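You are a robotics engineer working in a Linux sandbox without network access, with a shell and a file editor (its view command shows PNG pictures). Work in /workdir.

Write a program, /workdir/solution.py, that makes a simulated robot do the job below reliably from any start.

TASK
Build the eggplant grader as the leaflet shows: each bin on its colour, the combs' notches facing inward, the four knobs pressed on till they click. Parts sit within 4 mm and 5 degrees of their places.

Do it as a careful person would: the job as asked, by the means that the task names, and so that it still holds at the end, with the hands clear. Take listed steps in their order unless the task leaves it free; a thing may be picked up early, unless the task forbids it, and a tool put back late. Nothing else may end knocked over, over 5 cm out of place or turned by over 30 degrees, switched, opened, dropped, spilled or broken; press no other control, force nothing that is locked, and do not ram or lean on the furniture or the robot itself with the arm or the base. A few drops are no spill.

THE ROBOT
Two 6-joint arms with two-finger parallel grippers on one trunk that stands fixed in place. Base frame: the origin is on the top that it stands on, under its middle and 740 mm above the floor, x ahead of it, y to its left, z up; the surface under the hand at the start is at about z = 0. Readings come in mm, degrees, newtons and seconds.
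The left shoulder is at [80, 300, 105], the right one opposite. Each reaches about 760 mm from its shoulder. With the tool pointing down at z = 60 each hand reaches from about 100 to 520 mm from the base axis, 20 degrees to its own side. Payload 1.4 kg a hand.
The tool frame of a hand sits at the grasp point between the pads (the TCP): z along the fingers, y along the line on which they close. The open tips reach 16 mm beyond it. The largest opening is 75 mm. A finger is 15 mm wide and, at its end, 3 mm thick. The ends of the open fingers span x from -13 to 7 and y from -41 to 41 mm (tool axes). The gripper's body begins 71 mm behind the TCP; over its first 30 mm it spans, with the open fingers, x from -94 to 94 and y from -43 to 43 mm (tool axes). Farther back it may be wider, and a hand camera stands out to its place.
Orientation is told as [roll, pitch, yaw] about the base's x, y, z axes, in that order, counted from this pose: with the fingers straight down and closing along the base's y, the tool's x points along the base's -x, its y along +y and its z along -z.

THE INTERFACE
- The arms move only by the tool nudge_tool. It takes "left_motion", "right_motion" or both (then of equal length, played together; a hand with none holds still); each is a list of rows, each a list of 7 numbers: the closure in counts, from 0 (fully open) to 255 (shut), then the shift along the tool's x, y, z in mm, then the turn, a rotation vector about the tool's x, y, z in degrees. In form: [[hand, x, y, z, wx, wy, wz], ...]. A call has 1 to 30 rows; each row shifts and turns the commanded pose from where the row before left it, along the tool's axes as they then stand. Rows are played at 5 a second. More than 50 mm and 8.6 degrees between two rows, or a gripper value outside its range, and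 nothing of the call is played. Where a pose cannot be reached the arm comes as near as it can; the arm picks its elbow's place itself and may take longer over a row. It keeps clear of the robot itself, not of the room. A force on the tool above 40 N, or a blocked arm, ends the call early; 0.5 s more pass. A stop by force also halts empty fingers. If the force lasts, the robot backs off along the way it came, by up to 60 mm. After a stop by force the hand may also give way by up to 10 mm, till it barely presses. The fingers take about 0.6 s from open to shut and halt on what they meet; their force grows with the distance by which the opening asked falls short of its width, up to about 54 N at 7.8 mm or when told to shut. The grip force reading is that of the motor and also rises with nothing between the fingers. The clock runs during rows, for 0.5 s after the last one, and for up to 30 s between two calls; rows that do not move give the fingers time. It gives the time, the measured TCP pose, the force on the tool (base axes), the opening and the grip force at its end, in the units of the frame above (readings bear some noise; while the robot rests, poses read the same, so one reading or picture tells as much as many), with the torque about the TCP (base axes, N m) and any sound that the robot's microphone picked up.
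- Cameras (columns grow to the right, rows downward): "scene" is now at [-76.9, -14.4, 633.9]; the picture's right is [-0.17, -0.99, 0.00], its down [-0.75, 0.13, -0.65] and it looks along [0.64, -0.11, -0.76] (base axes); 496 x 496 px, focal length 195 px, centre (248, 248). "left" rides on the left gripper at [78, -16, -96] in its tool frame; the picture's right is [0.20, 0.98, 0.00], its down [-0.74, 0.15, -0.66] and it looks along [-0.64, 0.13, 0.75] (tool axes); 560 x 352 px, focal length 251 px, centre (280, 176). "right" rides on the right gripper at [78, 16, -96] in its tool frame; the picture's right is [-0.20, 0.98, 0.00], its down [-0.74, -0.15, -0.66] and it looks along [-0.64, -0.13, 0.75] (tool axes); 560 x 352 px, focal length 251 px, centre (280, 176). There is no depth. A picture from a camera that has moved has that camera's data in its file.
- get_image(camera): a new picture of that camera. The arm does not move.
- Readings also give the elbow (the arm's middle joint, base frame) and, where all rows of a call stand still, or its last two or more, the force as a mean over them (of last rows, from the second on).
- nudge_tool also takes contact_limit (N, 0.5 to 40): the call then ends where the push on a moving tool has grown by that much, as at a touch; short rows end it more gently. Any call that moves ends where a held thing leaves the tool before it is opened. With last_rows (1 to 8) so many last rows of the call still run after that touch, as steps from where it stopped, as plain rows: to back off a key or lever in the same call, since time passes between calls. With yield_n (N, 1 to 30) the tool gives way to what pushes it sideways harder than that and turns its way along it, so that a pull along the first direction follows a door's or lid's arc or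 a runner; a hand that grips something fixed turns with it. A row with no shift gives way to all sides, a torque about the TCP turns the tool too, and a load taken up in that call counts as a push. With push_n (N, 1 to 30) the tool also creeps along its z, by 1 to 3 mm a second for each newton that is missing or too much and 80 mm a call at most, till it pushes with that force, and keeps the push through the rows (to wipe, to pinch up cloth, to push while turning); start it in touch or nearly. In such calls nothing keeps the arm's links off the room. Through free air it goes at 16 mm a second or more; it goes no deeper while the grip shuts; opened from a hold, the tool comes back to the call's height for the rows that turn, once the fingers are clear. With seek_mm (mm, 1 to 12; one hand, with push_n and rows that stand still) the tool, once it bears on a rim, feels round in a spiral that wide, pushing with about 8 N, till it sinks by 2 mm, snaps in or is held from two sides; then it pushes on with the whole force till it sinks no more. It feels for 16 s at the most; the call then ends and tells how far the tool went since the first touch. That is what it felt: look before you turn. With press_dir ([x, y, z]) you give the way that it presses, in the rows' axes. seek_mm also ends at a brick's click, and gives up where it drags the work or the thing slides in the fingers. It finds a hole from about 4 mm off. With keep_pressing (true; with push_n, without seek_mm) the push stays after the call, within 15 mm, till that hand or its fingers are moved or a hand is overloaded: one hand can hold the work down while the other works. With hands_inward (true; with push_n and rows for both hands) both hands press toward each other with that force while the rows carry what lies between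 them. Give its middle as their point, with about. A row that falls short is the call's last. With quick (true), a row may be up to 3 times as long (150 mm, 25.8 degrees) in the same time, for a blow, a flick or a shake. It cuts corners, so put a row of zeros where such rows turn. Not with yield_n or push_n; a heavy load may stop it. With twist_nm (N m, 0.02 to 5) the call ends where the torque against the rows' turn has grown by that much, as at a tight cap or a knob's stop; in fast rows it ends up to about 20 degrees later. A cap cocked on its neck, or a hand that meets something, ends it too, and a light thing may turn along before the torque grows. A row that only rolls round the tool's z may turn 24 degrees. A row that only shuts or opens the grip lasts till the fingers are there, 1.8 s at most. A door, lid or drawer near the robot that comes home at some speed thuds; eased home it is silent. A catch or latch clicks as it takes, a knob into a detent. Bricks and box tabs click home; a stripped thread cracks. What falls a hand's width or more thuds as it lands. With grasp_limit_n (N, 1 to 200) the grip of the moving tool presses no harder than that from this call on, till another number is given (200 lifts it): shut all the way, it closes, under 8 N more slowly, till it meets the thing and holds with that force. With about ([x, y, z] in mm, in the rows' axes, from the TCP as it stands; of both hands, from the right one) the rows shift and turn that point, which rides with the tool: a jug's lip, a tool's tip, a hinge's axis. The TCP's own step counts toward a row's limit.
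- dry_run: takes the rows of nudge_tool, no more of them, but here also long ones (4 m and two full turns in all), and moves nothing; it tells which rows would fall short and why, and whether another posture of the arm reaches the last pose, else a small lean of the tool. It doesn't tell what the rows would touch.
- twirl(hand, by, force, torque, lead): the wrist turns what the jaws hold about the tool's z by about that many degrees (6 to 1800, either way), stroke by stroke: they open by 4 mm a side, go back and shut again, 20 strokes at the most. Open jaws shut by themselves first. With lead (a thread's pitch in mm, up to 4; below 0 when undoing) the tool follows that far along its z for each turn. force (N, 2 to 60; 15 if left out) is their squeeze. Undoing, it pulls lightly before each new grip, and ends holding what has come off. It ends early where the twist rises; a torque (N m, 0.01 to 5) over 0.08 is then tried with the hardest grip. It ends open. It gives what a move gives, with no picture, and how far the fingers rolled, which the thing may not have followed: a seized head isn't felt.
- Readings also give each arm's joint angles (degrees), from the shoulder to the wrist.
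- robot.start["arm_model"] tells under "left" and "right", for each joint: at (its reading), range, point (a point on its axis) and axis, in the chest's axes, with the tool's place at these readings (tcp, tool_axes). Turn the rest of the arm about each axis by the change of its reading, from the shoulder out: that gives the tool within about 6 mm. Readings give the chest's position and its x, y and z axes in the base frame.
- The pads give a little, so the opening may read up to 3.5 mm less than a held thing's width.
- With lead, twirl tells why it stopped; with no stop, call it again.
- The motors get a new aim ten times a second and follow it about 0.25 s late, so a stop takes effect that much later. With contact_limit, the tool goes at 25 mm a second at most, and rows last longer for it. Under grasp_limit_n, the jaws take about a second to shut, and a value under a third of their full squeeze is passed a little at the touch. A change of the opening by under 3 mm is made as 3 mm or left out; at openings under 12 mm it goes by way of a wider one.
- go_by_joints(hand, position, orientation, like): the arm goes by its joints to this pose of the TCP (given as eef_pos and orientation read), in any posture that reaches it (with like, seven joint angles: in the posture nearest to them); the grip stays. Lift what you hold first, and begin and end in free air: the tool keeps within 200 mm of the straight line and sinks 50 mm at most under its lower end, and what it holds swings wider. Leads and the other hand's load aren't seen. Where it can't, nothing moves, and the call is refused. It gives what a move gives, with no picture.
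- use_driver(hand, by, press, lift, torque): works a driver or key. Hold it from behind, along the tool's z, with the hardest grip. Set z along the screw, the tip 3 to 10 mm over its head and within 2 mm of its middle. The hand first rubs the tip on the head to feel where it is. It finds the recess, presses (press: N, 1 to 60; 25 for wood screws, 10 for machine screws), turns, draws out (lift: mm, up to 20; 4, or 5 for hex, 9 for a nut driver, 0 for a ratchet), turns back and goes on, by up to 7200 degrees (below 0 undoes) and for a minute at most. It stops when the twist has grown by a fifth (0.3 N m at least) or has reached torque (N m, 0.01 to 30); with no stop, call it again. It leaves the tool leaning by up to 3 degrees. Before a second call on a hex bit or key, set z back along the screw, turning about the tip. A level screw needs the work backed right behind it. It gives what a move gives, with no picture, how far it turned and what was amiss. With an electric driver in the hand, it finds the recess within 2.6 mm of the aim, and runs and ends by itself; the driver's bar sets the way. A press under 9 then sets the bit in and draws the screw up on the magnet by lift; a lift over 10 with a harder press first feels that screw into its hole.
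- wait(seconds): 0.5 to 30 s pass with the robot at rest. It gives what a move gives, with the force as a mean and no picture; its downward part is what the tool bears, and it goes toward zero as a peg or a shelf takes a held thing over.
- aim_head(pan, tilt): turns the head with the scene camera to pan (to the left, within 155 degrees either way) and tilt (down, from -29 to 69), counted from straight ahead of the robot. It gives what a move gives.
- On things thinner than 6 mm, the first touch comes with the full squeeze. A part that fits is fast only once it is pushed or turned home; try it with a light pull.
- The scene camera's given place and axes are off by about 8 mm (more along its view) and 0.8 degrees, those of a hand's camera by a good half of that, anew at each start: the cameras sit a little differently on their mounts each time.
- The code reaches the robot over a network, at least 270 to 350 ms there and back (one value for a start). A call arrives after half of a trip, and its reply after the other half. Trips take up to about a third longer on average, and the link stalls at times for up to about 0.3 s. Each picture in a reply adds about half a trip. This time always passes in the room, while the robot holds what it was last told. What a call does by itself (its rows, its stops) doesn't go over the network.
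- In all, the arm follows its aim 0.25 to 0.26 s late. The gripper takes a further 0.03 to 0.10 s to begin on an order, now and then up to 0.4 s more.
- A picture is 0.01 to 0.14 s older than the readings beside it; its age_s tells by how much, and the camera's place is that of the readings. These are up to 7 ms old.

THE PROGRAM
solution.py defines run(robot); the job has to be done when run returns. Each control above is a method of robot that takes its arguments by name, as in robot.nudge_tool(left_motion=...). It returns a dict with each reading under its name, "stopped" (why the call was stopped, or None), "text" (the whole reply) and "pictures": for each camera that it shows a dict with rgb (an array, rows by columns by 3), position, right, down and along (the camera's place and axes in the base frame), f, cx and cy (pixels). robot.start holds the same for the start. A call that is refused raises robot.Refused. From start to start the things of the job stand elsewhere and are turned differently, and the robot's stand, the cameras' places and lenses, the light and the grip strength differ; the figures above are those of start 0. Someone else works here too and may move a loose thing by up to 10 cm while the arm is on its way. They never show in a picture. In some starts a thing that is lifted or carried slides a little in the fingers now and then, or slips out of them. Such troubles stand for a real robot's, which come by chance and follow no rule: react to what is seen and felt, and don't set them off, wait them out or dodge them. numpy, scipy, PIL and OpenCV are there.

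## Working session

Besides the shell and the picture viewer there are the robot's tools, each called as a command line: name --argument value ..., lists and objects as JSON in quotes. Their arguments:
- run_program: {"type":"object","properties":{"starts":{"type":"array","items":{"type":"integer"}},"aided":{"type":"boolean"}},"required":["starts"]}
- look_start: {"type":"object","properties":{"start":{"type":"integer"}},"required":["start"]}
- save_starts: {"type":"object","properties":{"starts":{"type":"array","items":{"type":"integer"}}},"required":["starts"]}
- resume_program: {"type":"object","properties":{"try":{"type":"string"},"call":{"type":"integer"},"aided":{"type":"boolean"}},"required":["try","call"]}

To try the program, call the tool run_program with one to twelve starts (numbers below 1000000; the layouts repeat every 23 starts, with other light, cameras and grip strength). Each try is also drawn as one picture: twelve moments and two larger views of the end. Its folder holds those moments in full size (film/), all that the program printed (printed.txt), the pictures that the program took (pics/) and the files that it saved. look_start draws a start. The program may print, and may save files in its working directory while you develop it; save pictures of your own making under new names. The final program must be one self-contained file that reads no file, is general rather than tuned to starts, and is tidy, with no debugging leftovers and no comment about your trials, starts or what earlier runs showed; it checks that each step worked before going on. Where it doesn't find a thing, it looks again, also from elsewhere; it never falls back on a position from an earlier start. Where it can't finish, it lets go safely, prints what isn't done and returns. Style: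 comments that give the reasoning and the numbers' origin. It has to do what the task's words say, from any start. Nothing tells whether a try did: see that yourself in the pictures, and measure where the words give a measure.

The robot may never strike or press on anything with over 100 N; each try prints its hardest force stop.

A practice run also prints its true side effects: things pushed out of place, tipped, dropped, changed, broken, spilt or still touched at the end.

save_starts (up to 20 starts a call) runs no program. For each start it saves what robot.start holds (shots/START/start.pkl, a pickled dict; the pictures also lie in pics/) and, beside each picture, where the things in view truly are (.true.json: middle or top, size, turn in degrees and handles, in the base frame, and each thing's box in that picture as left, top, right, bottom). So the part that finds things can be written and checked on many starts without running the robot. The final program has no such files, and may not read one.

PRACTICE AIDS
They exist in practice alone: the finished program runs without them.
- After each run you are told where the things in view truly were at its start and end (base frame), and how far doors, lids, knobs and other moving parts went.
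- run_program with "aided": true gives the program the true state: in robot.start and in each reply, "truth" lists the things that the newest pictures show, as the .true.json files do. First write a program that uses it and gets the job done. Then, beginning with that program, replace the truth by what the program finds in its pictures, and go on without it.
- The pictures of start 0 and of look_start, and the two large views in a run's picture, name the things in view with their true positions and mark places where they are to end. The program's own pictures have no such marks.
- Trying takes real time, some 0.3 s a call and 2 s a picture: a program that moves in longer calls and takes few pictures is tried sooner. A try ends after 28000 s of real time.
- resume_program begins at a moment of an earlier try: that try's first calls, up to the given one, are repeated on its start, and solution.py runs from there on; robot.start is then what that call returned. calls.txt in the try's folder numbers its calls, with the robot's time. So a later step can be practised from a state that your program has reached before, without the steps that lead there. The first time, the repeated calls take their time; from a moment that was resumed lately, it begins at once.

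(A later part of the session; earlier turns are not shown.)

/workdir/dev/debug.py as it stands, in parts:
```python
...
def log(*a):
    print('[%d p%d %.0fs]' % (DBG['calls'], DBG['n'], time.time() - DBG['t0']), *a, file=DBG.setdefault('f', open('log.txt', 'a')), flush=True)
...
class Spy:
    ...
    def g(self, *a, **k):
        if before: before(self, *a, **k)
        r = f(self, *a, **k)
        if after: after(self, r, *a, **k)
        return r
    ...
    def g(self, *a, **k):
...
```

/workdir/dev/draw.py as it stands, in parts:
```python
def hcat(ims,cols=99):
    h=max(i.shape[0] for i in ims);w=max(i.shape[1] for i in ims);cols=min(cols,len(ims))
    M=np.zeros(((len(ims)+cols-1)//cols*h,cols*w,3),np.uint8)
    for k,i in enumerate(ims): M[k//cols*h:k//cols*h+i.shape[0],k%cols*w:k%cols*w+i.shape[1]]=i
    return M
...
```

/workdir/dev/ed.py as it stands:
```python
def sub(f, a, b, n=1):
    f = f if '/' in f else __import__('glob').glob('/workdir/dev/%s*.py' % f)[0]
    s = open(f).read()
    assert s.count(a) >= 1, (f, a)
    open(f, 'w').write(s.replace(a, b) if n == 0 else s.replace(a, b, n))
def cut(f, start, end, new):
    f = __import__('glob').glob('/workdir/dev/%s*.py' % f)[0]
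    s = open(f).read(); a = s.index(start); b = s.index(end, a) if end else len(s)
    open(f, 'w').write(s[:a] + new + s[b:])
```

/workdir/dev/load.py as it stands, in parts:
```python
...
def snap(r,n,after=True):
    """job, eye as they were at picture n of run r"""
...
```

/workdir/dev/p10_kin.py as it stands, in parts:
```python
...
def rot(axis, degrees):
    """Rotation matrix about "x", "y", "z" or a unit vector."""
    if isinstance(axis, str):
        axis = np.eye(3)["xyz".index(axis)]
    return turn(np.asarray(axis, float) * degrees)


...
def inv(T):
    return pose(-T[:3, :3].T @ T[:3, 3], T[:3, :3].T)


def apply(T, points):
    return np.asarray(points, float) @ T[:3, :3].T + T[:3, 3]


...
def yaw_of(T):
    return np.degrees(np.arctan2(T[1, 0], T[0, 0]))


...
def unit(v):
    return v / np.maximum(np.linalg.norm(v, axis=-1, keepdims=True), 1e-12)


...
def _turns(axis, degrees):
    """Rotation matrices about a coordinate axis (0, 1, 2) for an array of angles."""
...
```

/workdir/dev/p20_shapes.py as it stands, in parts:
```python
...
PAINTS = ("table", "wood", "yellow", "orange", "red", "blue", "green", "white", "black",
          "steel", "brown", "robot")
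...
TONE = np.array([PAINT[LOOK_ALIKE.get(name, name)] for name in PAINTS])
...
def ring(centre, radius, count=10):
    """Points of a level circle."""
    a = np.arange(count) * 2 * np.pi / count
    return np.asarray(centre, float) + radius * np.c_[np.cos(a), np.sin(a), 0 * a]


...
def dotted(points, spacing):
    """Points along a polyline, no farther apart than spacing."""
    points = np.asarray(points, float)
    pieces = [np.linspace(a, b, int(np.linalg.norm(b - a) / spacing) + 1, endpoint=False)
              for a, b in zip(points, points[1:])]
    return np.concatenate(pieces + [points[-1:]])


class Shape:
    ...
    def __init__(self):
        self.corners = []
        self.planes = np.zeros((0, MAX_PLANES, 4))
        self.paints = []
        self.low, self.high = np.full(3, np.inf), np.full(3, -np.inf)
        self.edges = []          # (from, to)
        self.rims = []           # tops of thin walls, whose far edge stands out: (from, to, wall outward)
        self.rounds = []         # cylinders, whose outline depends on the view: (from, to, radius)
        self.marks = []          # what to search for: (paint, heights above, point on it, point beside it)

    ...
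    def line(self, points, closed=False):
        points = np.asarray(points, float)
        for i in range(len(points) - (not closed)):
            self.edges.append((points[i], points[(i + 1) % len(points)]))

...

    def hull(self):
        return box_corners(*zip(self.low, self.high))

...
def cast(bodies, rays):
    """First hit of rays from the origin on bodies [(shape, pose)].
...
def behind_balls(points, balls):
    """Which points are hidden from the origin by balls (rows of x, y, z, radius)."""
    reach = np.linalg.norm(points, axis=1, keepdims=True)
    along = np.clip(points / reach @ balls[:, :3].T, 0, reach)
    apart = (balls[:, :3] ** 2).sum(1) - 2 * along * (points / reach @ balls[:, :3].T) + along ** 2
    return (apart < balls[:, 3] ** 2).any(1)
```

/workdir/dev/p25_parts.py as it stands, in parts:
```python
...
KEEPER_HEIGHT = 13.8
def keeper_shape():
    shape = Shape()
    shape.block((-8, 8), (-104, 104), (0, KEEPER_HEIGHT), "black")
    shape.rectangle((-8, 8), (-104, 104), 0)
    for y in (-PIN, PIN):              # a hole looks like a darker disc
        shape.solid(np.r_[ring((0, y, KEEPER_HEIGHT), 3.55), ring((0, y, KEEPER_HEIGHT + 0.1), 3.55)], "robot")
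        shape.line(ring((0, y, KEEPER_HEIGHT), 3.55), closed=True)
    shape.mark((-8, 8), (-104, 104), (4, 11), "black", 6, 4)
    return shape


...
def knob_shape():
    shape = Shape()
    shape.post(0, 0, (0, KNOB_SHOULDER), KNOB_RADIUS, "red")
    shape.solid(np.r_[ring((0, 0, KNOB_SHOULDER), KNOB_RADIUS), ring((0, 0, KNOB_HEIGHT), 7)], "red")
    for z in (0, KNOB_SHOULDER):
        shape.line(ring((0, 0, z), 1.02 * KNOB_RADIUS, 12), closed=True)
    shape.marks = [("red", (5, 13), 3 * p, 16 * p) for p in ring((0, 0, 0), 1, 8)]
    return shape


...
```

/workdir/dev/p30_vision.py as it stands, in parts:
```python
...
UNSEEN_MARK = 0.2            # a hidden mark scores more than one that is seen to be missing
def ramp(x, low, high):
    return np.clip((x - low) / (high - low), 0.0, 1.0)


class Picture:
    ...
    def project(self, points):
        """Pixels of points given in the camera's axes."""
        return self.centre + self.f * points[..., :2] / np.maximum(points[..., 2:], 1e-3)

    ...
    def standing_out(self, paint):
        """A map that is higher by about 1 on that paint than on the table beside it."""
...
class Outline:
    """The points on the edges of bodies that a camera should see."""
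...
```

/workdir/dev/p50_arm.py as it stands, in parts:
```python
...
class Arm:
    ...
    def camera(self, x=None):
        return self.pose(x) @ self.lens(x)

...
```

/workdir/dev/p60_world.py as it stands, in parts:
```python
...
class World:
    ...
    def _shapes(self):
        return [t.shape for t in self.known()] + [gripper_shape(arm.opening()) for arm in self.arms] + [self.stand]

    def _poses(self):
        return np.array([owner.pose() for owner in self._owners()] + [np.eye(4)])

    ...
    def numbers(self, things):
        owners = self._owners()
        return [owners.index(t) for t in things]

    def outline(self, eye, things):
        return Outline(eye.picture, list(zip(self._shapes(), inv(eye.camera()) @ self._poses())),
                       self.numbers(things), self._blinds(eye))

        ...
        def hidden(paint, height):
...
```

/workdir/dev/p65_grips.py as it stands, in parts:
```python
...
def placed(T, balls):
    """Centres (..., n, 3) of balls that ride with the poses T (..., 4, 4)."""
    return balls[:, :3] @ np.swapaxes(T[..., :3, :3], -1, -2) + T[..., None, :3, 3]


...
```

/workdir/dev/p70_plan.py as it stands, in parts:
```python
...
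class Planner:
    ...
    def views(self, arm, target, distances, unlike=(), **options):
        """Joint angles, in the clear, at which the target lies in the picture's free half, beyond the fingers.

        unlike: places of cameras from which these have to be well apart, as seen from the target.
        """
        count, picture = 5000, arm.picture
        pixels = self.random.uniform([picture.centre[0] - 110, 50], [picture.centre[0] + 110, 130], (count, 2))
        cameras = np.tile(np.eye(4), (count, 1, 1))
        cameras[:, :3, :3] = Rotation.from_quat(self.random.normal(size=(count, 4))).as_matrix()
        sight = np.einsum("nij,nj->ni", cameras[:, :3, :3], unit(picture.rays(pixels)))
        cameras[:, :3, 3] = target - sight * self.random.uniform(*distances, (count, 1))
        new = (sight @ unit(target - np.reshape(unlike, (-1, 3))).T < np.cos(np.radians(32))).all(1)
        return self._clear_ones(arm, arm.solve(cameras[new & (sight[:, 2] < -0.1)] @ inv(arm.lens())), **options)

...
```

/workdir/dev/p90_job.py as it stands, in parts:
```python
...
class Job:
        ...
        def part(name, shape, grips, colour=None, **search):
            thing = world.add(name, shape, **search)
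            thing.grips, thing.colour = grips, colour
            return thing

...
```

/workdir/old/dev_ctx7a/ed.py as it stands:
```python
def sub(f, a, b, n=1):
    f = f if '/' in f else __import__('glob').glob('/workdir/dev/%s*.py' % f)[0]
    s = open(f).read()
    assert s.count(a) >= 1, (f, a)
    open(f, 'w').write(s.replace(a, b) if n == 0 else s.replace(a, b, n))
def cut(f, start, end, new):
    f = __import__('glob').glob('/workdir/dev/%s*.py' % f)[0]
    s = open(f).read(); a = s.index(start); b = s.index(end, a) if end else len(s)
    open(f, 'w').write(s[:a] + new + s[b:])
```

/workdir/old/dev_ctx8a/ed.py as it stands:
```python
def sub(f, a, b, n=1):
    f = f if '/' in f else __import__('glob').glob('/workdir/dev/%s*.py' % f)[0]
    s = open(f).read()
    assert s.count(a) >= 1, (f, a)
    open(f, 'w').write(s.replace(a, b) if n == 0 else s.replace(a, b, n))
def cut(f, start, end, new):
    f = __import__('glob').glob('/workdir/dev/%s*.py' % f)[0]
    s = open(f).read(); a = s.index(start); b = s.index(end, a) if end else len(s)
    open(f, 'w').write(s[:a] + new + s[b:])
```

View /workdir/v/a.png

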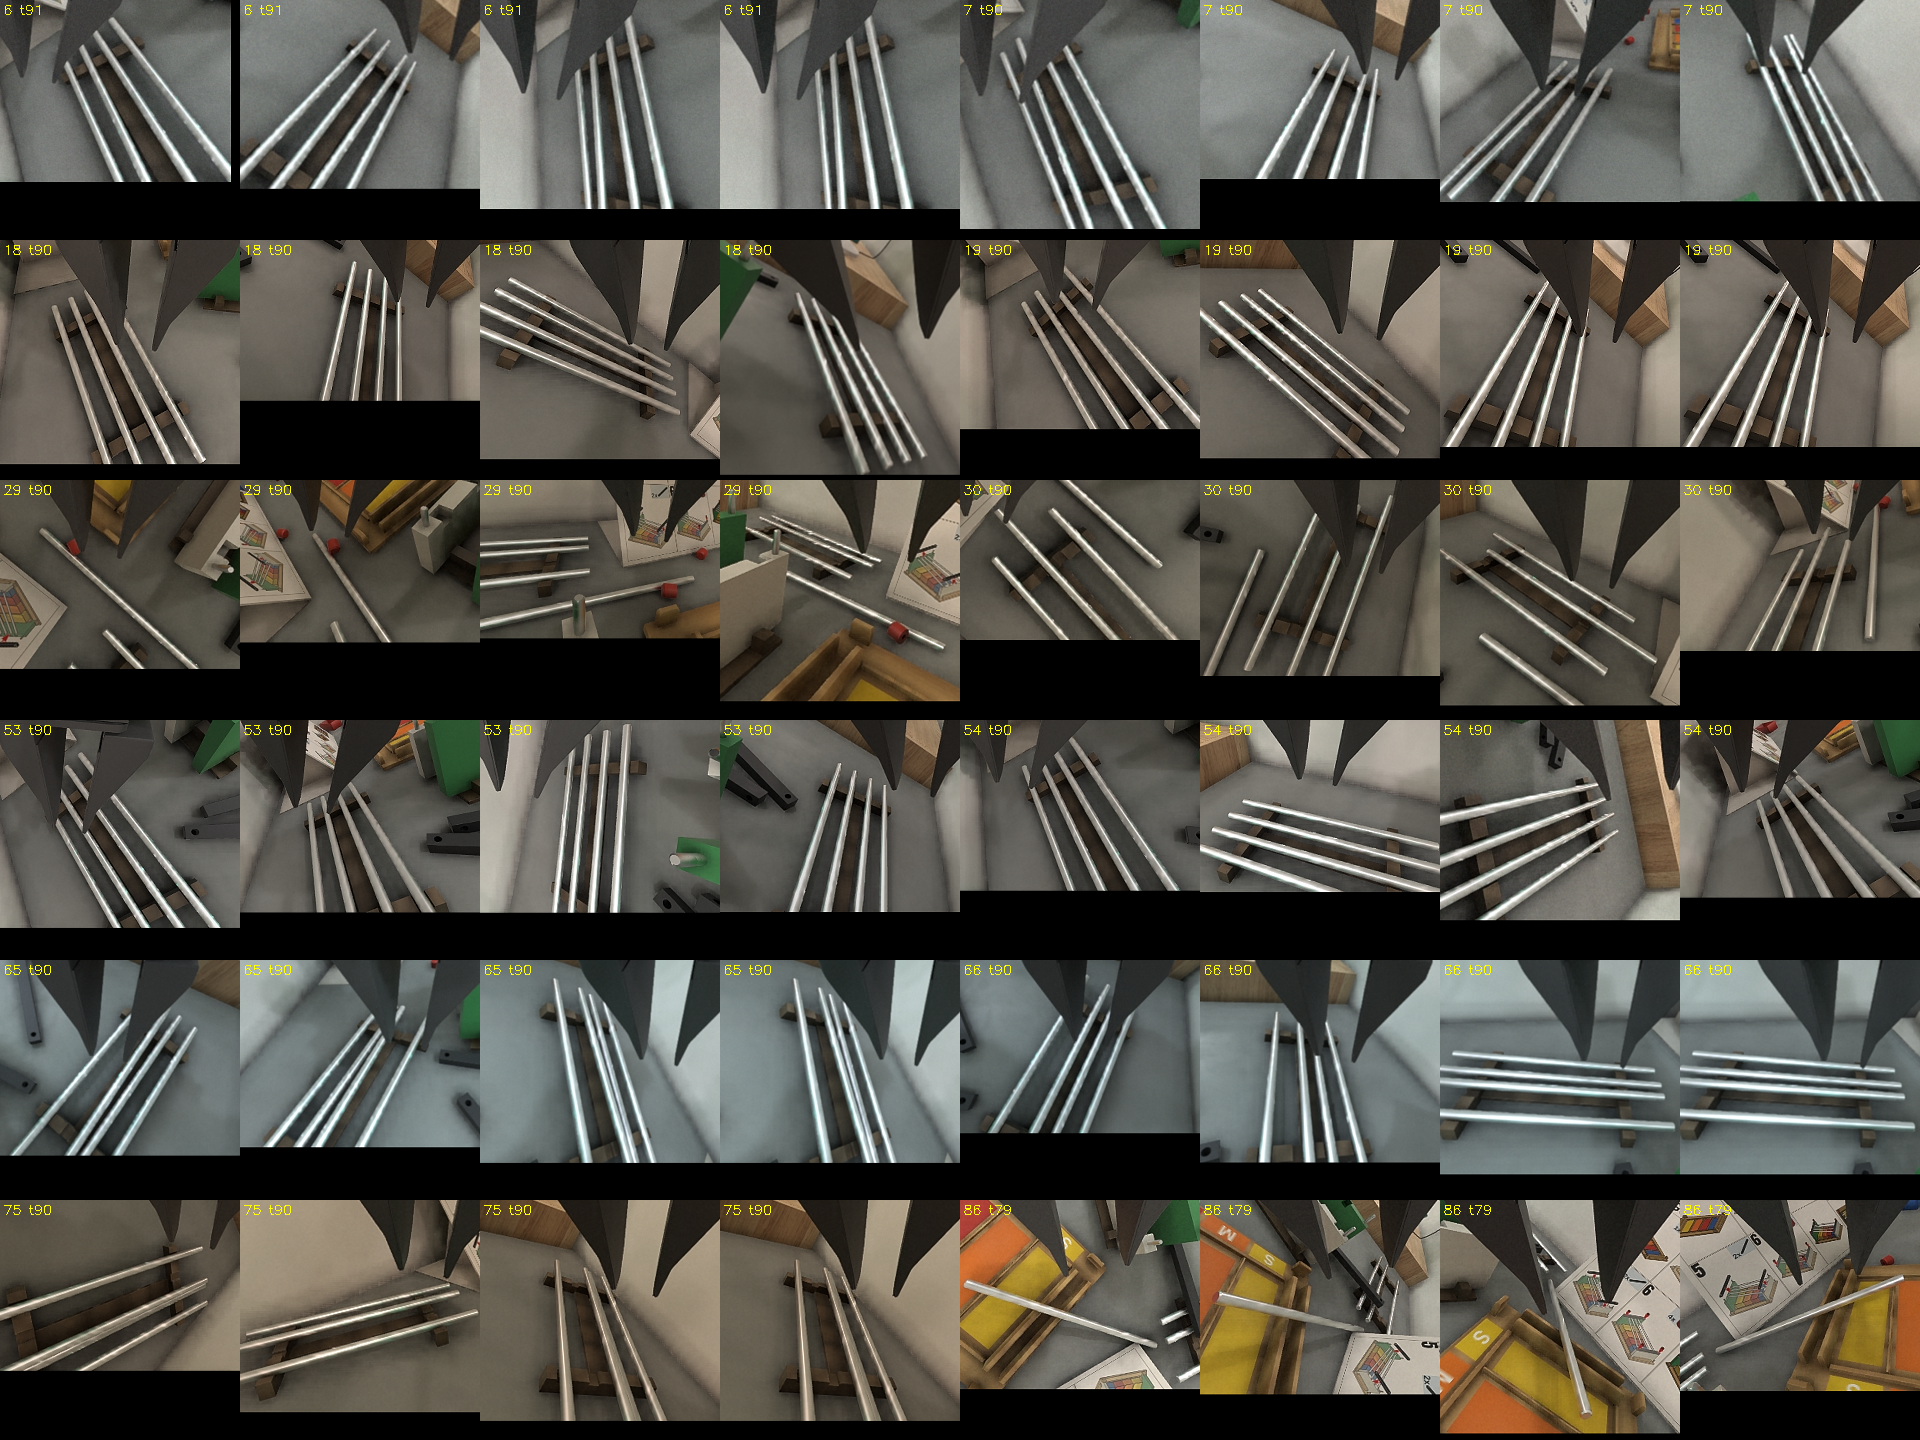

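```bash
cd /workdir && cp -r dev old/dev_ctx9a 2>/dev/null; rm -f old/dev_ctx9a/*.pkl; cat > dev/p62_fallen.py <<'E'


# ---------------------------------------------------------------------------
# Finding a part that has fallen: it may lie any way up, and on other things
# ---------------------------------------------------------------------------

def ridges(shape):
    """Points on the edges of a shape's convex body, with the normals of the two faces and a weight."""
    hull = ConvexHull(np.concatenate([c for c, paint in zip(shape.corners, shape.paints) if paint == shape.paints[0]]))
    normals, rows = hull.equations[:, :3], []
    for face, others in enumerate(hull.neighbors):
        for other in others[(others > face) & (normals[others] @ normals[face] < 0.999)]:
            a, b = hull.points[np.intersect1d(hull.simplices[face], hull.simplices[other])]
            length = np.linalg.norm(b - a)
            count = int(length / 40) + 1
            rows += [np.r_[p, normals[face], normals[other], length ** 0.75 / count]
                     for p in np.linspace(a, b, 2 * count + 1)[1::2]]
    rows = np.array(rows, np.float32)
    return rows[:, :3], rows[:, 3:6], rows[:, 6:9], rows[:, 9]


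class Glimpse:
    """A picture that is kept to rate poses of a part by, with all that hides the part in it or looks like it."""

    def __init__(self, world, eye, shape):
        picture = self.picture = eye.picture
        self.camera, self.holes, self.ridges = eye.camera(), np.reshape(shape.holes, (-1, 2, 3)), ridges(shape)
        rays = picture.rays(np.mgrid[:picture.height:2, :picture.width:2][::-1].transpose(1, 2, 0))
        depth, paint, _, owner = cast(world.bodies(eye), rays.reshape(-1, 3))
        depth = np.minimum(depth, 999)
        depth[behind_balls(rays.reshape(-1, 3) * depth[:, None], world.blinds(eye))] = 0
        depth[(owner >= 0) & (TONE[paint] == TONE[shape.paints[0]])] = 0
        depth = cv2.erode(depth.reshape(rays.shape[:2]).astype(np.float32), np.ones((2, 2), np.uint8))
        depth = depth.repeat(2, 0).repeat(2, 1)[:picture.height, :picture.width]
        values = picture.standing_out(PAINTS[TONE[shape.paints[0]]]).astype(np.float32)
        self.maps = np.dstack([cv2.GaussianBlur(values, (0, 0), 1.5), np.log(picture.rgb.mean(2) + 8), depth])

    def _read(self, points):
        """The maps' values at points (n, 3) in the camera's axes; NaN where these are hidden."""
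        pixels = np.resize(self.picture.project(points).astype(np.float32), (len(points) // 1000 + 1, 1000, 2))
        values = cv2.remap(self.maps, pixels, None, cv2.INTER_LINEAR).reshape(-1, 3)[:len(points)]
        return np.where(values[:, 2:] > np.maximum(points[:, 2:] - 4, 30), values[:, :2], np.nan)

    def outline_score(self, poses):
        """For poses (n, 4, 4): by how much the part's paint stands out just inside its outline, and in what share of it."""
        points, first, second, weights = self.ridges
        T = (inv(self.camera) @ poses).astype(np.float32)
        eyes = -np.einsum("ni,nij->nj", T[:, :3, 3], T[:, :3, :3])
        a, b = (eyes @ normals.T - (points * normals).sum(1) for normals in (first, second))
        n, k = np.nonzero(a * b < 0)       # of an edge's two faces, the camera sees one
        out = unit(np.abs(b[n, k, None]) * first[k] + np.abs(a[n, k, None]) * second[k])
        at, out = (np.einsum("nij,nj->ni", T[n, :3, :3], v) for v in (points[k], 3.5 * out))
        on, beside = (self._read(T[n, :3, 3] + at + side * out)[:, 0] for side in (-1, 1))
        contrast = np.nan_to_num(np.clip(on - beside, -0.3, 1), nan=UNSEEN_MARK)
        return np.bincount(n, weights[k] * contrast, len(T)) / np.maximum(np.bincount(n, weights[k], len(T)), 1e-6)


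def lying(shape, faces, centres, random):
    """Random poses of a shape on one of these faces or leaning, with its middle over these points."""
    count = len(centres)
    tilts = random.normal(size=(count, 3)) * [1, 1, 0] * random.exponential(0.06, (count, 1))
    R = Rotation.from_rotvec(tilts).as_matrix() @ _turns(2, random.uniform(0, 360, count)) @ random.choice(faces, count)
    poses = np.tile(np.eye(4), (count, 1, 1))
    poses[:, :3, :3] = R
    poses[:, :2, 3] = centres[:, :2] - (R @ shape.middle())[:, :2]
    poses[:, 2, 3] = random.exponential(15, count) * random.integers(0, 2, count) - (R[:, 2] @ shape.hull().T).min(1)
    return poses


def climb(poses, rate, shape, random):
    """Improve poses by random steps, ever finer ones for ever fewer of the best.  Gives those, best first."""
    scores, middle = rate(poses), shape.middle()
    half = (shape.high - shape.low) / 2
    levers = np.hypot(np.roll(half, 1), np.roll(half, 2))
    for keep, size, steps in ((2000, 8, 5), (800, 6, 10), (300, 4, 20), (100, 2, 25), (30, 1, 30)):
        best = np.argsort(-scores)[:keep]
        poses, scores = poses[best], scores[best]
        for _ in range(steps):
            moves = size * random.standard_t(3, (len(poses), 6)) * (random.random((len(poses), 6)) < 0.5)
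            step = np.tile(np.eye(4), (len(poses), 1, 1))
            step[:, :3, :3] = Rotation.from_rotvec(moves[:, 3:] / levers).as_matrix()
            step[:, :3, 3] = middle + moves[:, :3] - step[:, :3, :3] @ middle
            tried = poses @ step
            rated = rate(tried)
            poses[rated > scores], scores = tried[rated > scores], np.maximum(rated, scores)
    best = np.argsort(-scores)
    return poses[best], scores[best]
E
python3 - <<'E'
exec(open('/workdir/dev/ed.py').read())
sub('p20',"""        self.marks = []          # what""","""        self.holes = []          # (middle of the mouth, outward)
        self.marks = []          # what""")
sub('p20',"""    def hull(self):
""","""    def middle(self):
        return (self.low + self.high) / 2

    def hull(self):
""")
sub('p60',"_blinds","blinds",0)
sub('p60',"""    def blinds(self, eye):""","""    def bodies(self, eye):
        \"\"\"All that is known, as (shape, pose in the camera).\"\"\"
        return list(zip(self._shapes(), inv(eye.camera()) @ self._poses()))

    def blinds(self, eye):""")
sub('p60',"""        return Outline(eye.picture, list(zip(self._shapes(), inv(eye.camera()) @ self._poses())),
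                       self.numbers(things), self.blinds(eye))""","""        return Outline(eye.picture, self.bodies(eye), self.numbers(things), self.blinds(eye))""")
E
grep -l "_blinds" dev/*.py | xargs sed -i 's/_blinds/blinds/g'
cat > dev/t_loc.py <<'E'
# t_loc.py kind [indices]: multi-view search on the practice drops
exec(open('/workdir/dev/load.py').read())
D=pickle.load(open('/workdir/dev/drops27.pkl','rb'))
kind=sys.argv[1];only=[int(a) for a in sys.argv[2:]]
FACES={'knob':[np.eye(3),rot('y',-90)],'bar':[np.eye(3),rot('y',-90)]}
for i,k in enumerate(D):
    if not k['name'].endswith(kind) or not k['t'] or only and i not in only: continue
    t0=time.time();G=[]
    for n in k['snaps']:
        j,eye=snap(k['run'],n);part=j.world.things[k['thing']];G.append(Glimpse(j.world,eye,part.shape))
    t1=time.time();rnd=np.random.default_rng(0);sh=part.shape
    def rate(P): return np.mean([g.outline_score(P) for g in G],0)
    c=k['before'][:3,3]+rnd.normal(size=(30000,3))*rnd.choice([20,50,100],(30000,1))
    P,S=climb(lying(sh,FACES.get(kind,[np.eye(3)]),c,rnd),rate,sh,rnd)
    T=P[0];t=k['t'];ax=T[:3,1] if kind=='rod' else T[:3,2]
    print(i,k['run'],len(G),'score %.2f'%S[0],np.array([g.outline_score(P[:1])[0] for g in G]),'err',apply(T,sh.middle())-k['true'],'tilt %.0f/%d'%(np.degrees(np.arccos(ax[2])),t['tilt']),'yaw %.0f/%d'%(yaw_of(T),t['yaw']),'%.1f %.1fs'%(t1-t0,time.time()-t1))
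E
export OMP_NUM_THREADS=1; (python3 dev/t_loc.py rod > /tmp/o1 2>&1 &  python3 dev/t_loc.py bar > /tmp/o2 2>&1; wait); cat /tmp/o1 /tmp/o2
```

```text
6 27_0 3 score 0.74 [0.71 0.8  0.71] err [3.02 8.23 0.78] tilt 89/91 yaw 173/166 1.4 1.8s
7 27_0 4 score 0.73 [0.8  0.62 0.83 0.66] err [ 38.55 -10.67   2.6 ] tilt 88/90 yaw -19/176 0.7 2.3s
18 27_22 4 score 0.83 [0.71 0.69 0.94 0.98] err [-2.67 -1.82  3.84] tilt 89/90 yaw -163/-163 0.8 2.3s
19 27_22 3 score 0.81 [0.73 0.91 0.8 ] err [-37.64   5.82   1.98] tilt 89/90 yaw 16/-163 0.6 1.8s
29 27_25 4 score 0.82 [0.9  0.7  0.89 0.79] err [  0.19 -15.09   0.36] tilt 90/90 yaw 177/176 0.8 2.1s
30 27_25 4 score 0.71 [0.65 0.63 0.96 0.6 ] err [2.15 4.93 2.72] tilt 91/90 yaw 165/173 0.6 2.3s
53 27_28 4 score 0.77 [0.8  0.71 0.8  0.76] err [  3.77 -15.98  -0.55] tilt 89/90 yaw 3/7 0.7 2.3s
54 27_28 4 score 0.82 [0.73 0.81 0.94 0.81] err [-27.41  -1.5   -3.88] tilt 91/90 yaw -173/7 0.8 2.3s
65 27_29 3 score 0.62 [0.74 0.66 0.47] err [-0.61  3.74  5.48] tilt 90/90 yaw -17/166 0.6 1.7s
66 27_29 3 score 0.81 [0.77 0.67 0.99] err [-18.23  10.78   3.19] tilt 89/90 yaw -4/164 0.5 1.7s
75 27_32 3 score 0.46 [0.53 0.41 0.43] err [ 5.56 17.59 -0.85] tilt 89/90 yaw -24/-25 0.5 1.7s
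86 27_34 4 score 0.89 [0.94 0.92 0.79 0.92] err [ 3.28  0.61 -0.24] tilt 101/79 yaw 129/152 0.8 2.4s
87 27_34 4 score 0.72 [0.71 0.67 0.72 0.79] err [ 4.   -1.7  -1.23] tilt 88/90 yaw -176/-5 0.8 2.3s
97 27_35 3 score 0.88 [0.93 0.94 0.76] err [-0.01 -4.87 -0.7 ] tilt 89/89 yaw -4/-177 0.5 1.7s
107 27_38 3 score 0.80 [0.64 0.99 0.77] err [-2.98  5.71  3.86] tilt 90/90 yaw 156/157 0.5 1.6s
108 27_38 3 score 0.72 [0.79 0.63 0.75] err [-10.88 -15.41  -2.66] tilt 90/91 yaw -27/149 0.5 1.6s
114 27_41 3 score 0.76 [0.77 0.73 0.77] err [-0.05  1.82  1.36] tilt 90/90 yaw -14/167 0.5 1.4s
115 27_41 4 score 0.82 [0.76 0.93 0.82 0.77] err [-1.34 -6.07 -1.71] tilt 92/91 yaw -24/-8 0.6 1.9s
123 27_43 4 score 0.73 [0.63 0.72 0.71 0.85] err [-1.52 -0.54  4.72] tilt 91/90 yaw -19/156 0.6 1.9s
124 27_43 4 score 0.83 [0.98 0.71 0.77 0.86] err [3.92 1.41 3.09] tilt 95/96 yaw 107/106 0.6 2.0s
4 27_0 4 score 0.70 [0.82 0.79 0.2  0.99] err [ 1.03  1.18 -2.68] tilt 145/0 yaw 90/-91 1.6 1.4s
5 27_0 3 score 0.88 [0.99 0.81 0.83] err [7.09 2.11 0.76] tilt 93/90 yaw -95/94 0.5 1.0s
16 27_22 3 score 0.94 [0.96 1.   0.86] err [-0.97  1.89  3.45] tilt 29/0 yaw -78/100 0.6 1.0s
17 27_22 4 score 0.90 [0.94 0.99 0.95 0.72] err [54.91 82.37  3.17] tilt 46/0 yaw 100/-102 0.8 1.4s
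28 27_25 4 score 0.85 [0.75 0.85 1.   0.8 ] err [ 4.87 -2.07 -0.7 ] tilt 139/0 yaw 39/39 0.8 1.4s
51 27_28 4 score 0.61 [0.89 0.7  0.65 0.2 ] err [ 6.21 -1.39  1.09] tilt 49/0 yaw -114/64 0.9 1.4s
52 27_28 4 score 0.87 [0.86 0.81 0.91 0.91] err [42.36 35.96 -1.95] tilt 10/90 yaw 65/-12 0.7 1.2s
63 27_29 4 score 0.72 [0.74 0.9  0.81 0.44] err [ 0.39  1.01 -0.61] tilt 31/0 yaw -142/-141 0.8 1.4s
64 27_29 4 score 0.65 [0.74 0.71 0.2  0.94] err [ 1.24 -1.47 -1.43] tilt 33/0 yaw -95/-95 0.8 1.4s
74 27_32 3 score 0.94 [0.82 1.   1.  ] err [ 1.96 -1.76  3.08] tilt 21/0 yaw -90/89 0.6 1.1s
84 27_34 4 score 0.79 [0.94 0.97 0.98 0.28] err [1.76 1.79 0.44] tilt 29/0 yaw -88/-89 0.8 1.4s
85 27_34 4 score 0.59 [0.55 0.56 0.55 0.71] err [139.86  14.86   2.2 ] tilt 32/8 yaw -179/-101 0.8 1.4s
96 27_35 4 score 0.92 [0.98 0.98 0.85 0.9 ] err [ 7.55  3.19 -1.07] tilt 8/0 yaw 117/118 0.8 1.4s
105 27_38 4 score 0.56 [0.74 0.73 0.57 0.2 ] err [-4.48 -1.42 -1.37] tilt 141/180 yaw -85/96 0.7 1.4s
106 27_38 3 score 0.97 [0.98 0.98 0.95] err [-5.14  0.9   2.16] tilt 24/0 yaw -85/95 0.5 1.0s
113 27_41 4 score 0.60 [0.94 0.77 0.49 0.2 ] err [ 2.21 -0.39  2.72] tilt 54/0 yaw 81/-97 0.8 1.4s
121 27_43 3 score 0.77 [0.75 0.72 0.83] err [-3.38  8.59  0.9 ] tilt 30/90 yaw 35/16 0.6 1.1s
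122 27_43 3 score 0.56 [0.76 0.2  0.72] err [6.03 0.64 3.  ] tilt 40/0 yaw 90/-86 0.6 1.0s
```

```bash
cd /workdir && cat >> dev/t_loc.py <<'E'
    if only:
        for g in (G+G[-1:]*4)[:4]:
            size=int(os.environ.get('SZ',330));half=0.6*np.linalg.norm(sh.high-sh.low)+8
            p=apply(inv(g.camera)@T,sh.middle());c=g.picture.project(p);r=half*g.picture.f/max(np.linalg.norm(p),50);s=2*r/size
            im=cv2.warpAffine(g.picture.rgb[...,::-1].astype(np.uint8),np.array([[s,0,c[0]-r],[0,s,c[1]-r]]),(size,size),flags=cv2.INTER_CUBIC|cv2.WARP_INVERSE_MAP)
            C=inv(g.camera)@T
            for e in sh.outline(inv(C)[:3,3],np.zeros(3)):
                for q in (g.picture.project(apply(C,dotted(e,8)))-c+r)/s: cv2.circle(im,tuple(int(v) for v in q),1,(0,255,0),-1)
            im=im[::-1,::-1].copy();cv2.putText(im,'%d'%i,(3,14),0,.45,(0,255,255));globals().setdefault('OUT',[]).append(im)
if only: cv2.imwrite('/workdir/v/a.png',hcat(OUT,8 if size<300 else 4))
E
OMP_NUM_THREADS=1 SZ=250 python3 dev/t_loc.py rod 6 7 19 29 53 54 66 75 86 108 >/dev/null
```

```text
(no output)
```

View /workdir/v/a.png

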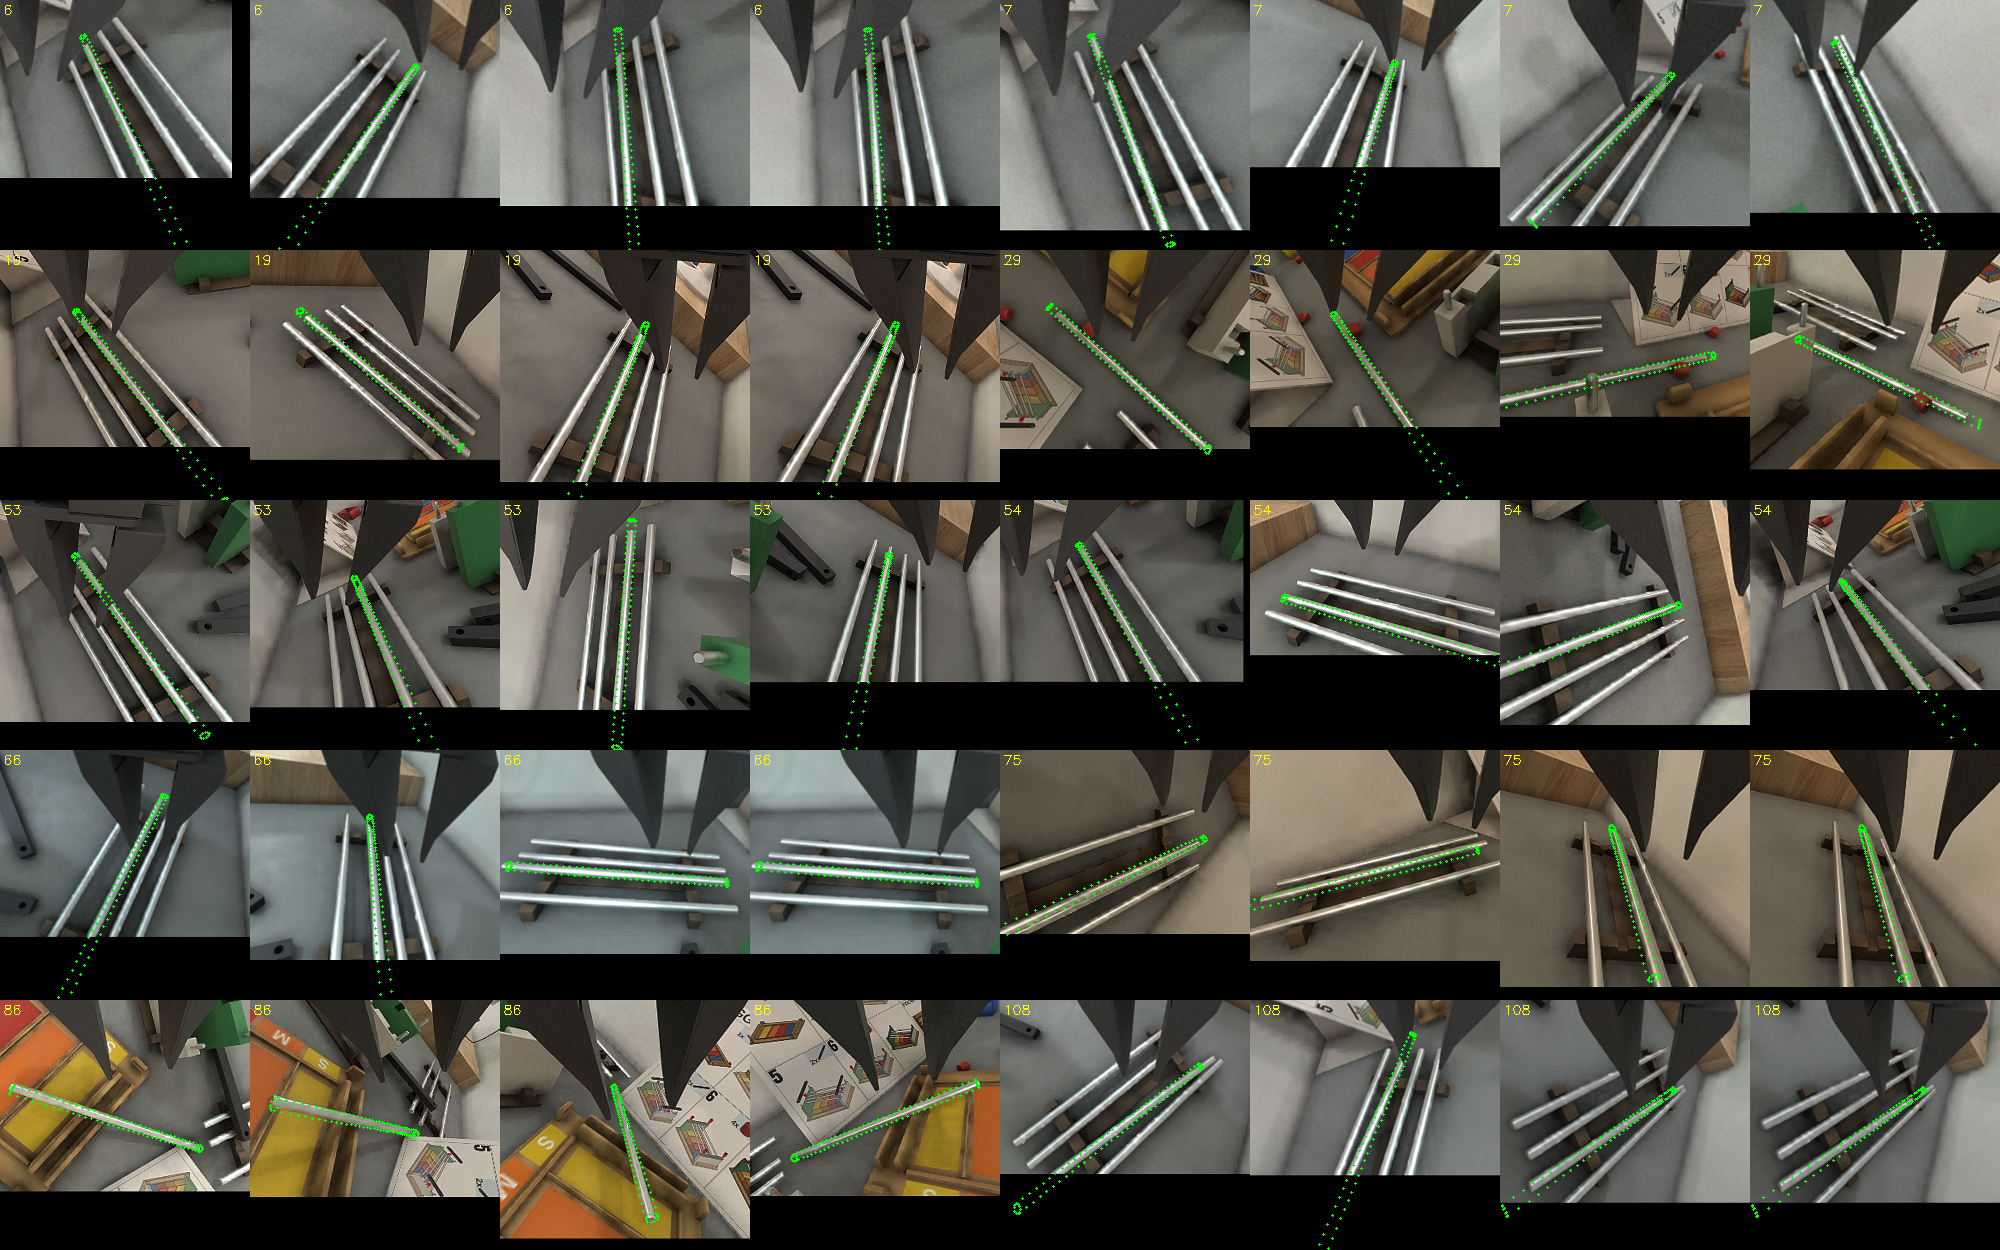

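```bash
cd /workdir && python3 - <<'E'
exec(open('/workdir/dev/ed.py').read())
sub('p62',"""            count = int(length / 40) + 1
            rows += [np.r_[p, normals[face], normals[other], length ** 0.75 / count]""","""            count = int(length / 20) + 1
            rows += [np.r_[p, normals[face], normals[other], length ** 0.6 / count]""")
cut('p62',"    def outline_score","def lying",'''    def score(self, poses, margin):
        """For poses (n, 4, 4): how well the part's paint shows margin mm inside its outline, and not so far outside."""
        points, first, second, weights = self.ridges
        T = (inv(self.camera) @ poses).astype(np.float32)
        eyes = -np.einsum("ni,nij->nj", T[:, :3, 3], T[:, :3, :3])
        a, b = (eyes @ normals.T - (points * normals).sum(1) for normals in (first, second))
        n, k = np.nonzero(a * b < 0)       # of an edge's two faces, the camera sees one
        out = unit(np.abs(b[n, k, None]) * first[k] + np.abs(a[n, k, None]) * second[k])
        at, out = (np.einsum("nij,nj->ni", T[n, :3, :3], v) for v in (points[k], margin * out))
        on, beside = (self._read(T[n, :3, 3] + at + side * out)[:, 0] for side in (-1, 1))
        contrast = np.nan_to_num(np.clip(on - beside, -0.3, 1), nan=UNSEEN_MARK)
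        score = np.bincount(n, weights[k] * contrast, len(T)) / np.maximum(np.bincount(n, weights[k], len(T)), 1e-6)
        # A hole that faces the camera is darker than all around it; only that tells which way up the part is.
        for mouth in self.holes:
            spots = placed(T, mouth + np.r_[[np.zeros(3)], ring((0, 0, 0), 5.8, 6)])
            light = self._read(spots.reshape(-1, 3))[:, 1].reshape(len(T), -1)
            facing = ramp(unit(eyes - mouth)[:, 2] * (1 if mouth[2] else -1), 0.25, 0.6)
            score += HW * facing * np.nan_to_num(np.clip((np.sort(light[:, 1:])[:, 1] - light[:, 0]) / HS, 0, 1) - 0.4)
        return score


HW, HS = 0.2, 0.3
''')
sub('p62',"np.reshape(shape.holes, (-1, 2, 3))","np.array(shape.holes, float)")
sub('p62',"""    scores, middle = rate(poses), shape.middle()
""","""    scores, middle = rate(poses, 3.5), shape.middle()
""")
sub('p62',"""    for keep, size, steps in ((2000, 8, 5), (800, 6, 10), (300, 4, 20), (100, 2, 25), (30, 1, 30)):
        best = np.argsort(-scores)[:keep]
        poses, scores = poses[best], scores[best]
""","""    for keep, size, steps in ((2000, 8, 5), (800, 6, 10), (300, 4, 20), (150, 2.5, 30), (40, 1.2, 40)):
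        poses, margin = poses[np.argsort(-scores)[:keep]], min(1 + size / 2, 3.5)
        scores = rate(poses, margin)
""")
sub('p62',"rated = rate(tried)","rated = rate(tried, margin)")
sub('p20',"self.holes = []          # (middle of the mouth, outward)","self.holes = []          # the middles of their mouths, in the top or the bottom")
sub('p25',"""        shape.line(ring((0, y, KEEPER_HEIGHT), 3.55), closed=True)
""","""        shape.line(ring((0, y, KEEPER_HEIGHT), 3.55), closed=True)
        shape.holes += [(0, y, 0), (0, y, KEEPER_HEIGHT)]
""")
sub('p25',"""    shape.marks = [("red", (5, 13)""","""    shape.holes.append((0, 0, 0))
    shape.marks = [("red", (5, 13)""")
sub('/workdir/dev/t_loc.py',"def rate(P): return np.mean([g.outline_score(P) for g in G],0)","""faces=np.array(FACES.get(kind,[np.eye(3)]))
    def rate(P,m): return np.mean([g.score(P,m) for g in G],0)-0.02*np.sqrt(np.degrees(np.arccos(np.clip((P[:,2,:3]@faces[:,2].T).max(1),-1,1))))-0.01*np.sqrt(np.abs(placed(P,sh.hull())[...,2].min(1)))""")
sub('/workdir/dev/t_loc.py',"g.outline_score(P[:1])","g.score(P[:1],1.6)")
sub('/workdir/dev/t_loc.py',"'%.1f %.1fs'%(t1-t0,time.time()-t1)","'%.0fs'%(time.time()-t1)")
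E
export OMP_NUM_THREADS=1; (python3 dev/t_loc.py knob > /tmp/o1 2>&1 &  python3 dev/t_loc.py bar > /tmp/o2 2>&1; wait); cat /tmp/o1 /tmp/o2 | cut -c1-130
```

```text
0 27_0 4 score 0.70 [0.71 0.65 0.73 0.76] err [-1.02 -2.34  1.27] tilt 0/0 yaw -24/111 1s
1 27_0 4 score 0.60 [0.57 0.68 0.69 0.58] err [ 1.02 -0.68  0.78] tilt 89/88 yaw -168/154 1s
2 27_0 4 score 0.63 [0.6  0.56 0.71 0.68] err [ 0.2  -2.31  0.81] tilt 0/0 yaw -137/-43 1s
3 27_0 4 score 0.67 [0.73 0.69 0.62 0.69] err [-4.41 -1.28  1.36] tilt 0/0 yaw 50/131 1s
12 27_22 3 score 0.67 [0.67 0.69 0.68] err [ 2.18 -2.23  0.34] tilt 0/0 yaw 71/122 1s
13 27_22 4 score 0.65 [0.56 0.71 0.78 0.63] err [-41.75  23.79   1.08] tilt 0/0 yaw 37/6 1s
14 27_22 4 score 0.63 [0.59 0.63 0.58 0.79] err [-130.18  -74.01    1.7 ] tilt 0/0 yaw -23/131 1s
15 27_22 4 score 0.58 [0.64 0.63 0.73 0.41] err [115.41 -30.34   0.23] tilt 1/0 yaw -174/128 1s
24 27_25 4 score 0.65 [0.63 0.62 0.73 0.68] err [ 0.55 -0.81  0.55] tilt 0/0 yaw 163/175 2s
25 27_25 4 score 0.40 [0.45 0.2  0.5  0.53] err [ 0.01 -0.34  1.97] tilt 90/88 yaw 41/28 2s
26 27_25 4 score 0.63 [0.67 0.7  0.68 0.57] err [ 0.18 -0.68  1.22] tilt 89/88 yaw -75/158 1s
27 27_25 4 score 0.68 [0.64 0.72 0.68 0.72] err [-0.75 -2.23  0.23] tilt 0/0 yaw 70/-143 1s
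36 27_26 4 score 0.47 [0.52 0.61 0.2  0.63] err [-1.44 -1.63  0.27] tilt 90/90 yaw 56/-45 2s
47 27_28 4 score 0.29 [0.58 0.2  0.2  0.28] err [1.54 2.36 3.29] tilt 90/86 yaw 92/6 1s
48 27_28 4 score 0.66 [0.66 0.69 0.66 0.67] err [-0.56  0.97 -0.03] tilt 0/0 yaw -126/-142 1s
49 27_28 4 score 0.41 [0.41 0.43 0.33 0.54] err [  0.68 -23.36   0.12] tilt 1/88 yaw 116/-157 2s
50 27_28 4 score 0.44 [0.6  0.46 0.53 0.52] err [-1.39 -0.07  1.54] tilt 93/118 yaw -141/-142 1s
59 27_29 4 score 0.61 [0.58 0.62 0.65 0.58] err [0.12 0.02 0.18] tilt 0/0 yaw 144/-130 1s
61 27_29 4 score 0.63 [0.64 0.65 0.69 0.6 ] err [ 1.61 -0.7   0.25] tilt 0/0 yaw 70/-113 2s
62 27_29 4 score 0.65 [0.63 0.68 0.7  0.67] err [ 0.1  -3.62  1.06] tilt 0/0 yaw -90/34 1s
72 27_32 4 score 0.64 [0.55 0.63 0.69 0.76] err [-36.   -26.01   1.24] tilt 90/88 yaw 86/-134 2s
73 27_32 4 score 0.61 [0.64 0.61 0.59 0.62] err [1.62 1.04 0.36] tilt 0/0 yaw 62/-88 1s
80 27_34 4 score 0.60 [0.72 0.64 0.59 0.58] err [-1.13 -0.45  0.79] tilt 90/88 yaw 155/166 1s
81 27_34 4 score 0.58 [0.32 0.75 0.75 0.7 ] err [-1.1  -0.84  0.71] tilt 89/88 yaw 141/-26 2s
82 27_34 4 score 0.66 [0.62 0.71 0.65 0.69] err [-1.88 -2.39  0.46] tilt 0/0 yaw -53/105 1s
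92 27_35 4 score 0.67 [0.69 0.65 0.73 0.63] err [ 1.04 -1.17  0.21] tilt 0/0 yaw 55/-74 1s
93 27_35 4 score 0.67 [0.71 0.69 0.7  0.69] err [0.72 0.46 0.44] tilt 1/0 yaw -126/-155 1s
94 27_35 3 score 0.72 [0.68 0.73 0.81] err [ 0.69 -1.12  0.19] tilt 90/86 yaw -26/178 1s
95 27_35 4 score 0.65 [0.62 0.63 0.76 0.74] err [ 92.82 -60.25   0.84] tilt 88/0 yaw 113/-169 1s
102 27_38 4 score 0.35 [0.68 0.54 0.2  0.2 ] err [ 0.37 -1.49  2.35] tilt 91/88 yaw 1/32 1s
103 27_38 4 score 0.33 [0.44 0.2  0.59 0.2 ] err [ 4.12 -1.12  0.86] tilt 89/90 yaw -54/-166 2s
104 27_38 4 score 0.62 [0.57 0.65 0.64 0.66] err [ 2.64 -0.68  0.3 ] tilt 0/0 yaw 2/-135 1s
118 27_43 4 score 0.63 [0.61 0.67 0.63 0.63] err [-0.85 -3.32  0.11] tilt 0/0 yaw 179/-61 2s
120 27_43 4 score 0.56 [0.32 0.74 0.67 0.61] err [ 0.81 -2.25  1.56] tilt 90/88 yaw 27/21 2s
4 27_0 4 score 0.66 [0.68 0.64 0.2  1.17] err [ 2.55  2.65 -0.98] tilt 0/0 yaw 90/-91 3s
5 27_0 3 score 0.95 [1.06 0.91 0.98] err [ 58.37 -86.76  -1.73] tilt 2/90 yaw 90/94 2s
16 27_22 3 score 0.93 [0.84 1.12 0.88] err [-2.31  2.04  0.44] tilt 0/0 yaw -80/100 2s
17 27_22 4 score 0.85 [0.9  0.9  1.05 0.7 ] err [55.91 84.65 -0.88] tilt 2/0 yaw -80/-102 3s
28 27_25 4 score 0.81 [0.59 0.76 1.23 0.73] err [ 1.58  0.72 -0.36] tilt 0/0 yaw 40/39 3s
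51 27_28 4 score 0.61 [0.93 0.64 0.75 0.2 ] err [ 3.73 -0.26  0.36] tilt 1/0 yaw 65/64 3s
52 27_28 4 score 1.02 [1.06 0.92 1.06 1.13] err [39.32 37.21 -1.47] tilt 1/90 yaw -115/-12 3s
63 27_29 4 score 0.67 [0.54 0.84 0.92 0.45] err [-0.4   1.17  0.74] tilt 1/0 yaw 38/-141 3s
64 27_29 4 score 0.60 [0.66 0.55 0.2  1.07] err [0.18 0.84 0.34] tilt 0/0 yaw -96/-95 3s
74 27_32 3 score 1.00 [0.63 1.2  1.22] err [0.97 1.32 0.28] tilt 0/0 yaw -90/89 2s
84 27_34 4 score 0.77 [0.78 1.04 1.02 0.33] err [1.46 2.07 0.46] tilt 1/0 yaw -88/-89 3s
85 27_34 4 score 0.37 [0.46 0.33 0.38 0.43] err [149.53  33.1   -8.77] tilt 90/8 yaw 69/-101 3s
96 27_35 4 score 0.90 [0.94 0.99 0.66 1.05] err [2.88 2.28 0.18] tilt 0/0 yaw -63/118 3s
105 27_38 4 score 0.46 [0.47 0.77 0.54 0.2 ] err [-2.53  0.19 -0.73] tilt 2/180 yaw 96/96 3s
106 27_38 3 score 0.92 [0.85 1.03 1.12] err [-4.74  1.37 -0.23] tilt 12/0 yaw -85/95 2s
113 27_41 4 score 0.52 [0.73 0.68 0.59 0.2 ] err [-0.09  1.62  0.74] tilt 1/0 yaw 82/-97 3s
121 27_43 3 score 0.47 [0.18 0.52 0.75] err [-1.42  5.44  0.04] tilt 90/90 yaw -77/16 2s
122 27_43 3 score 0.44 [0.56 0.2  0.58] err [ 0.54  1.3  -0.18] tilt 0/0 yaw 94/-86 3s
```

```bash
cd /workdir && python3 - <<'E'
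exec(open('/workdir/dev/ed.py').read())
sub('/workdir/dev/t_loc.py',"            for e in sh.outline(inv(C)[:3,3],np.zeros(3)):","            for e in sh.outline(inv(C)[:3,3],np.zeros(3)) if kind!='knob' else [[(0,0,0),(0,0,-9)]]+[[p,p] for p in ring((0,0,0),9.3,14)]:")
E
OMP_NUM_THREADS=1 SZ=125 python3 dev/t_loc.py knob 1 25 26 36 47 49 50 72 80 81 94 95 102 103 120 >/dev/null; python3 -c "
import cv2,numpy as np
a=cv2.imread('/workdir/v/a.png');h=a.shape[0]//2;cv2.imwrite('/workdir/v/a.png',np.hstack([a[:h],a[h:]]))"
```

```text
(no output)
```

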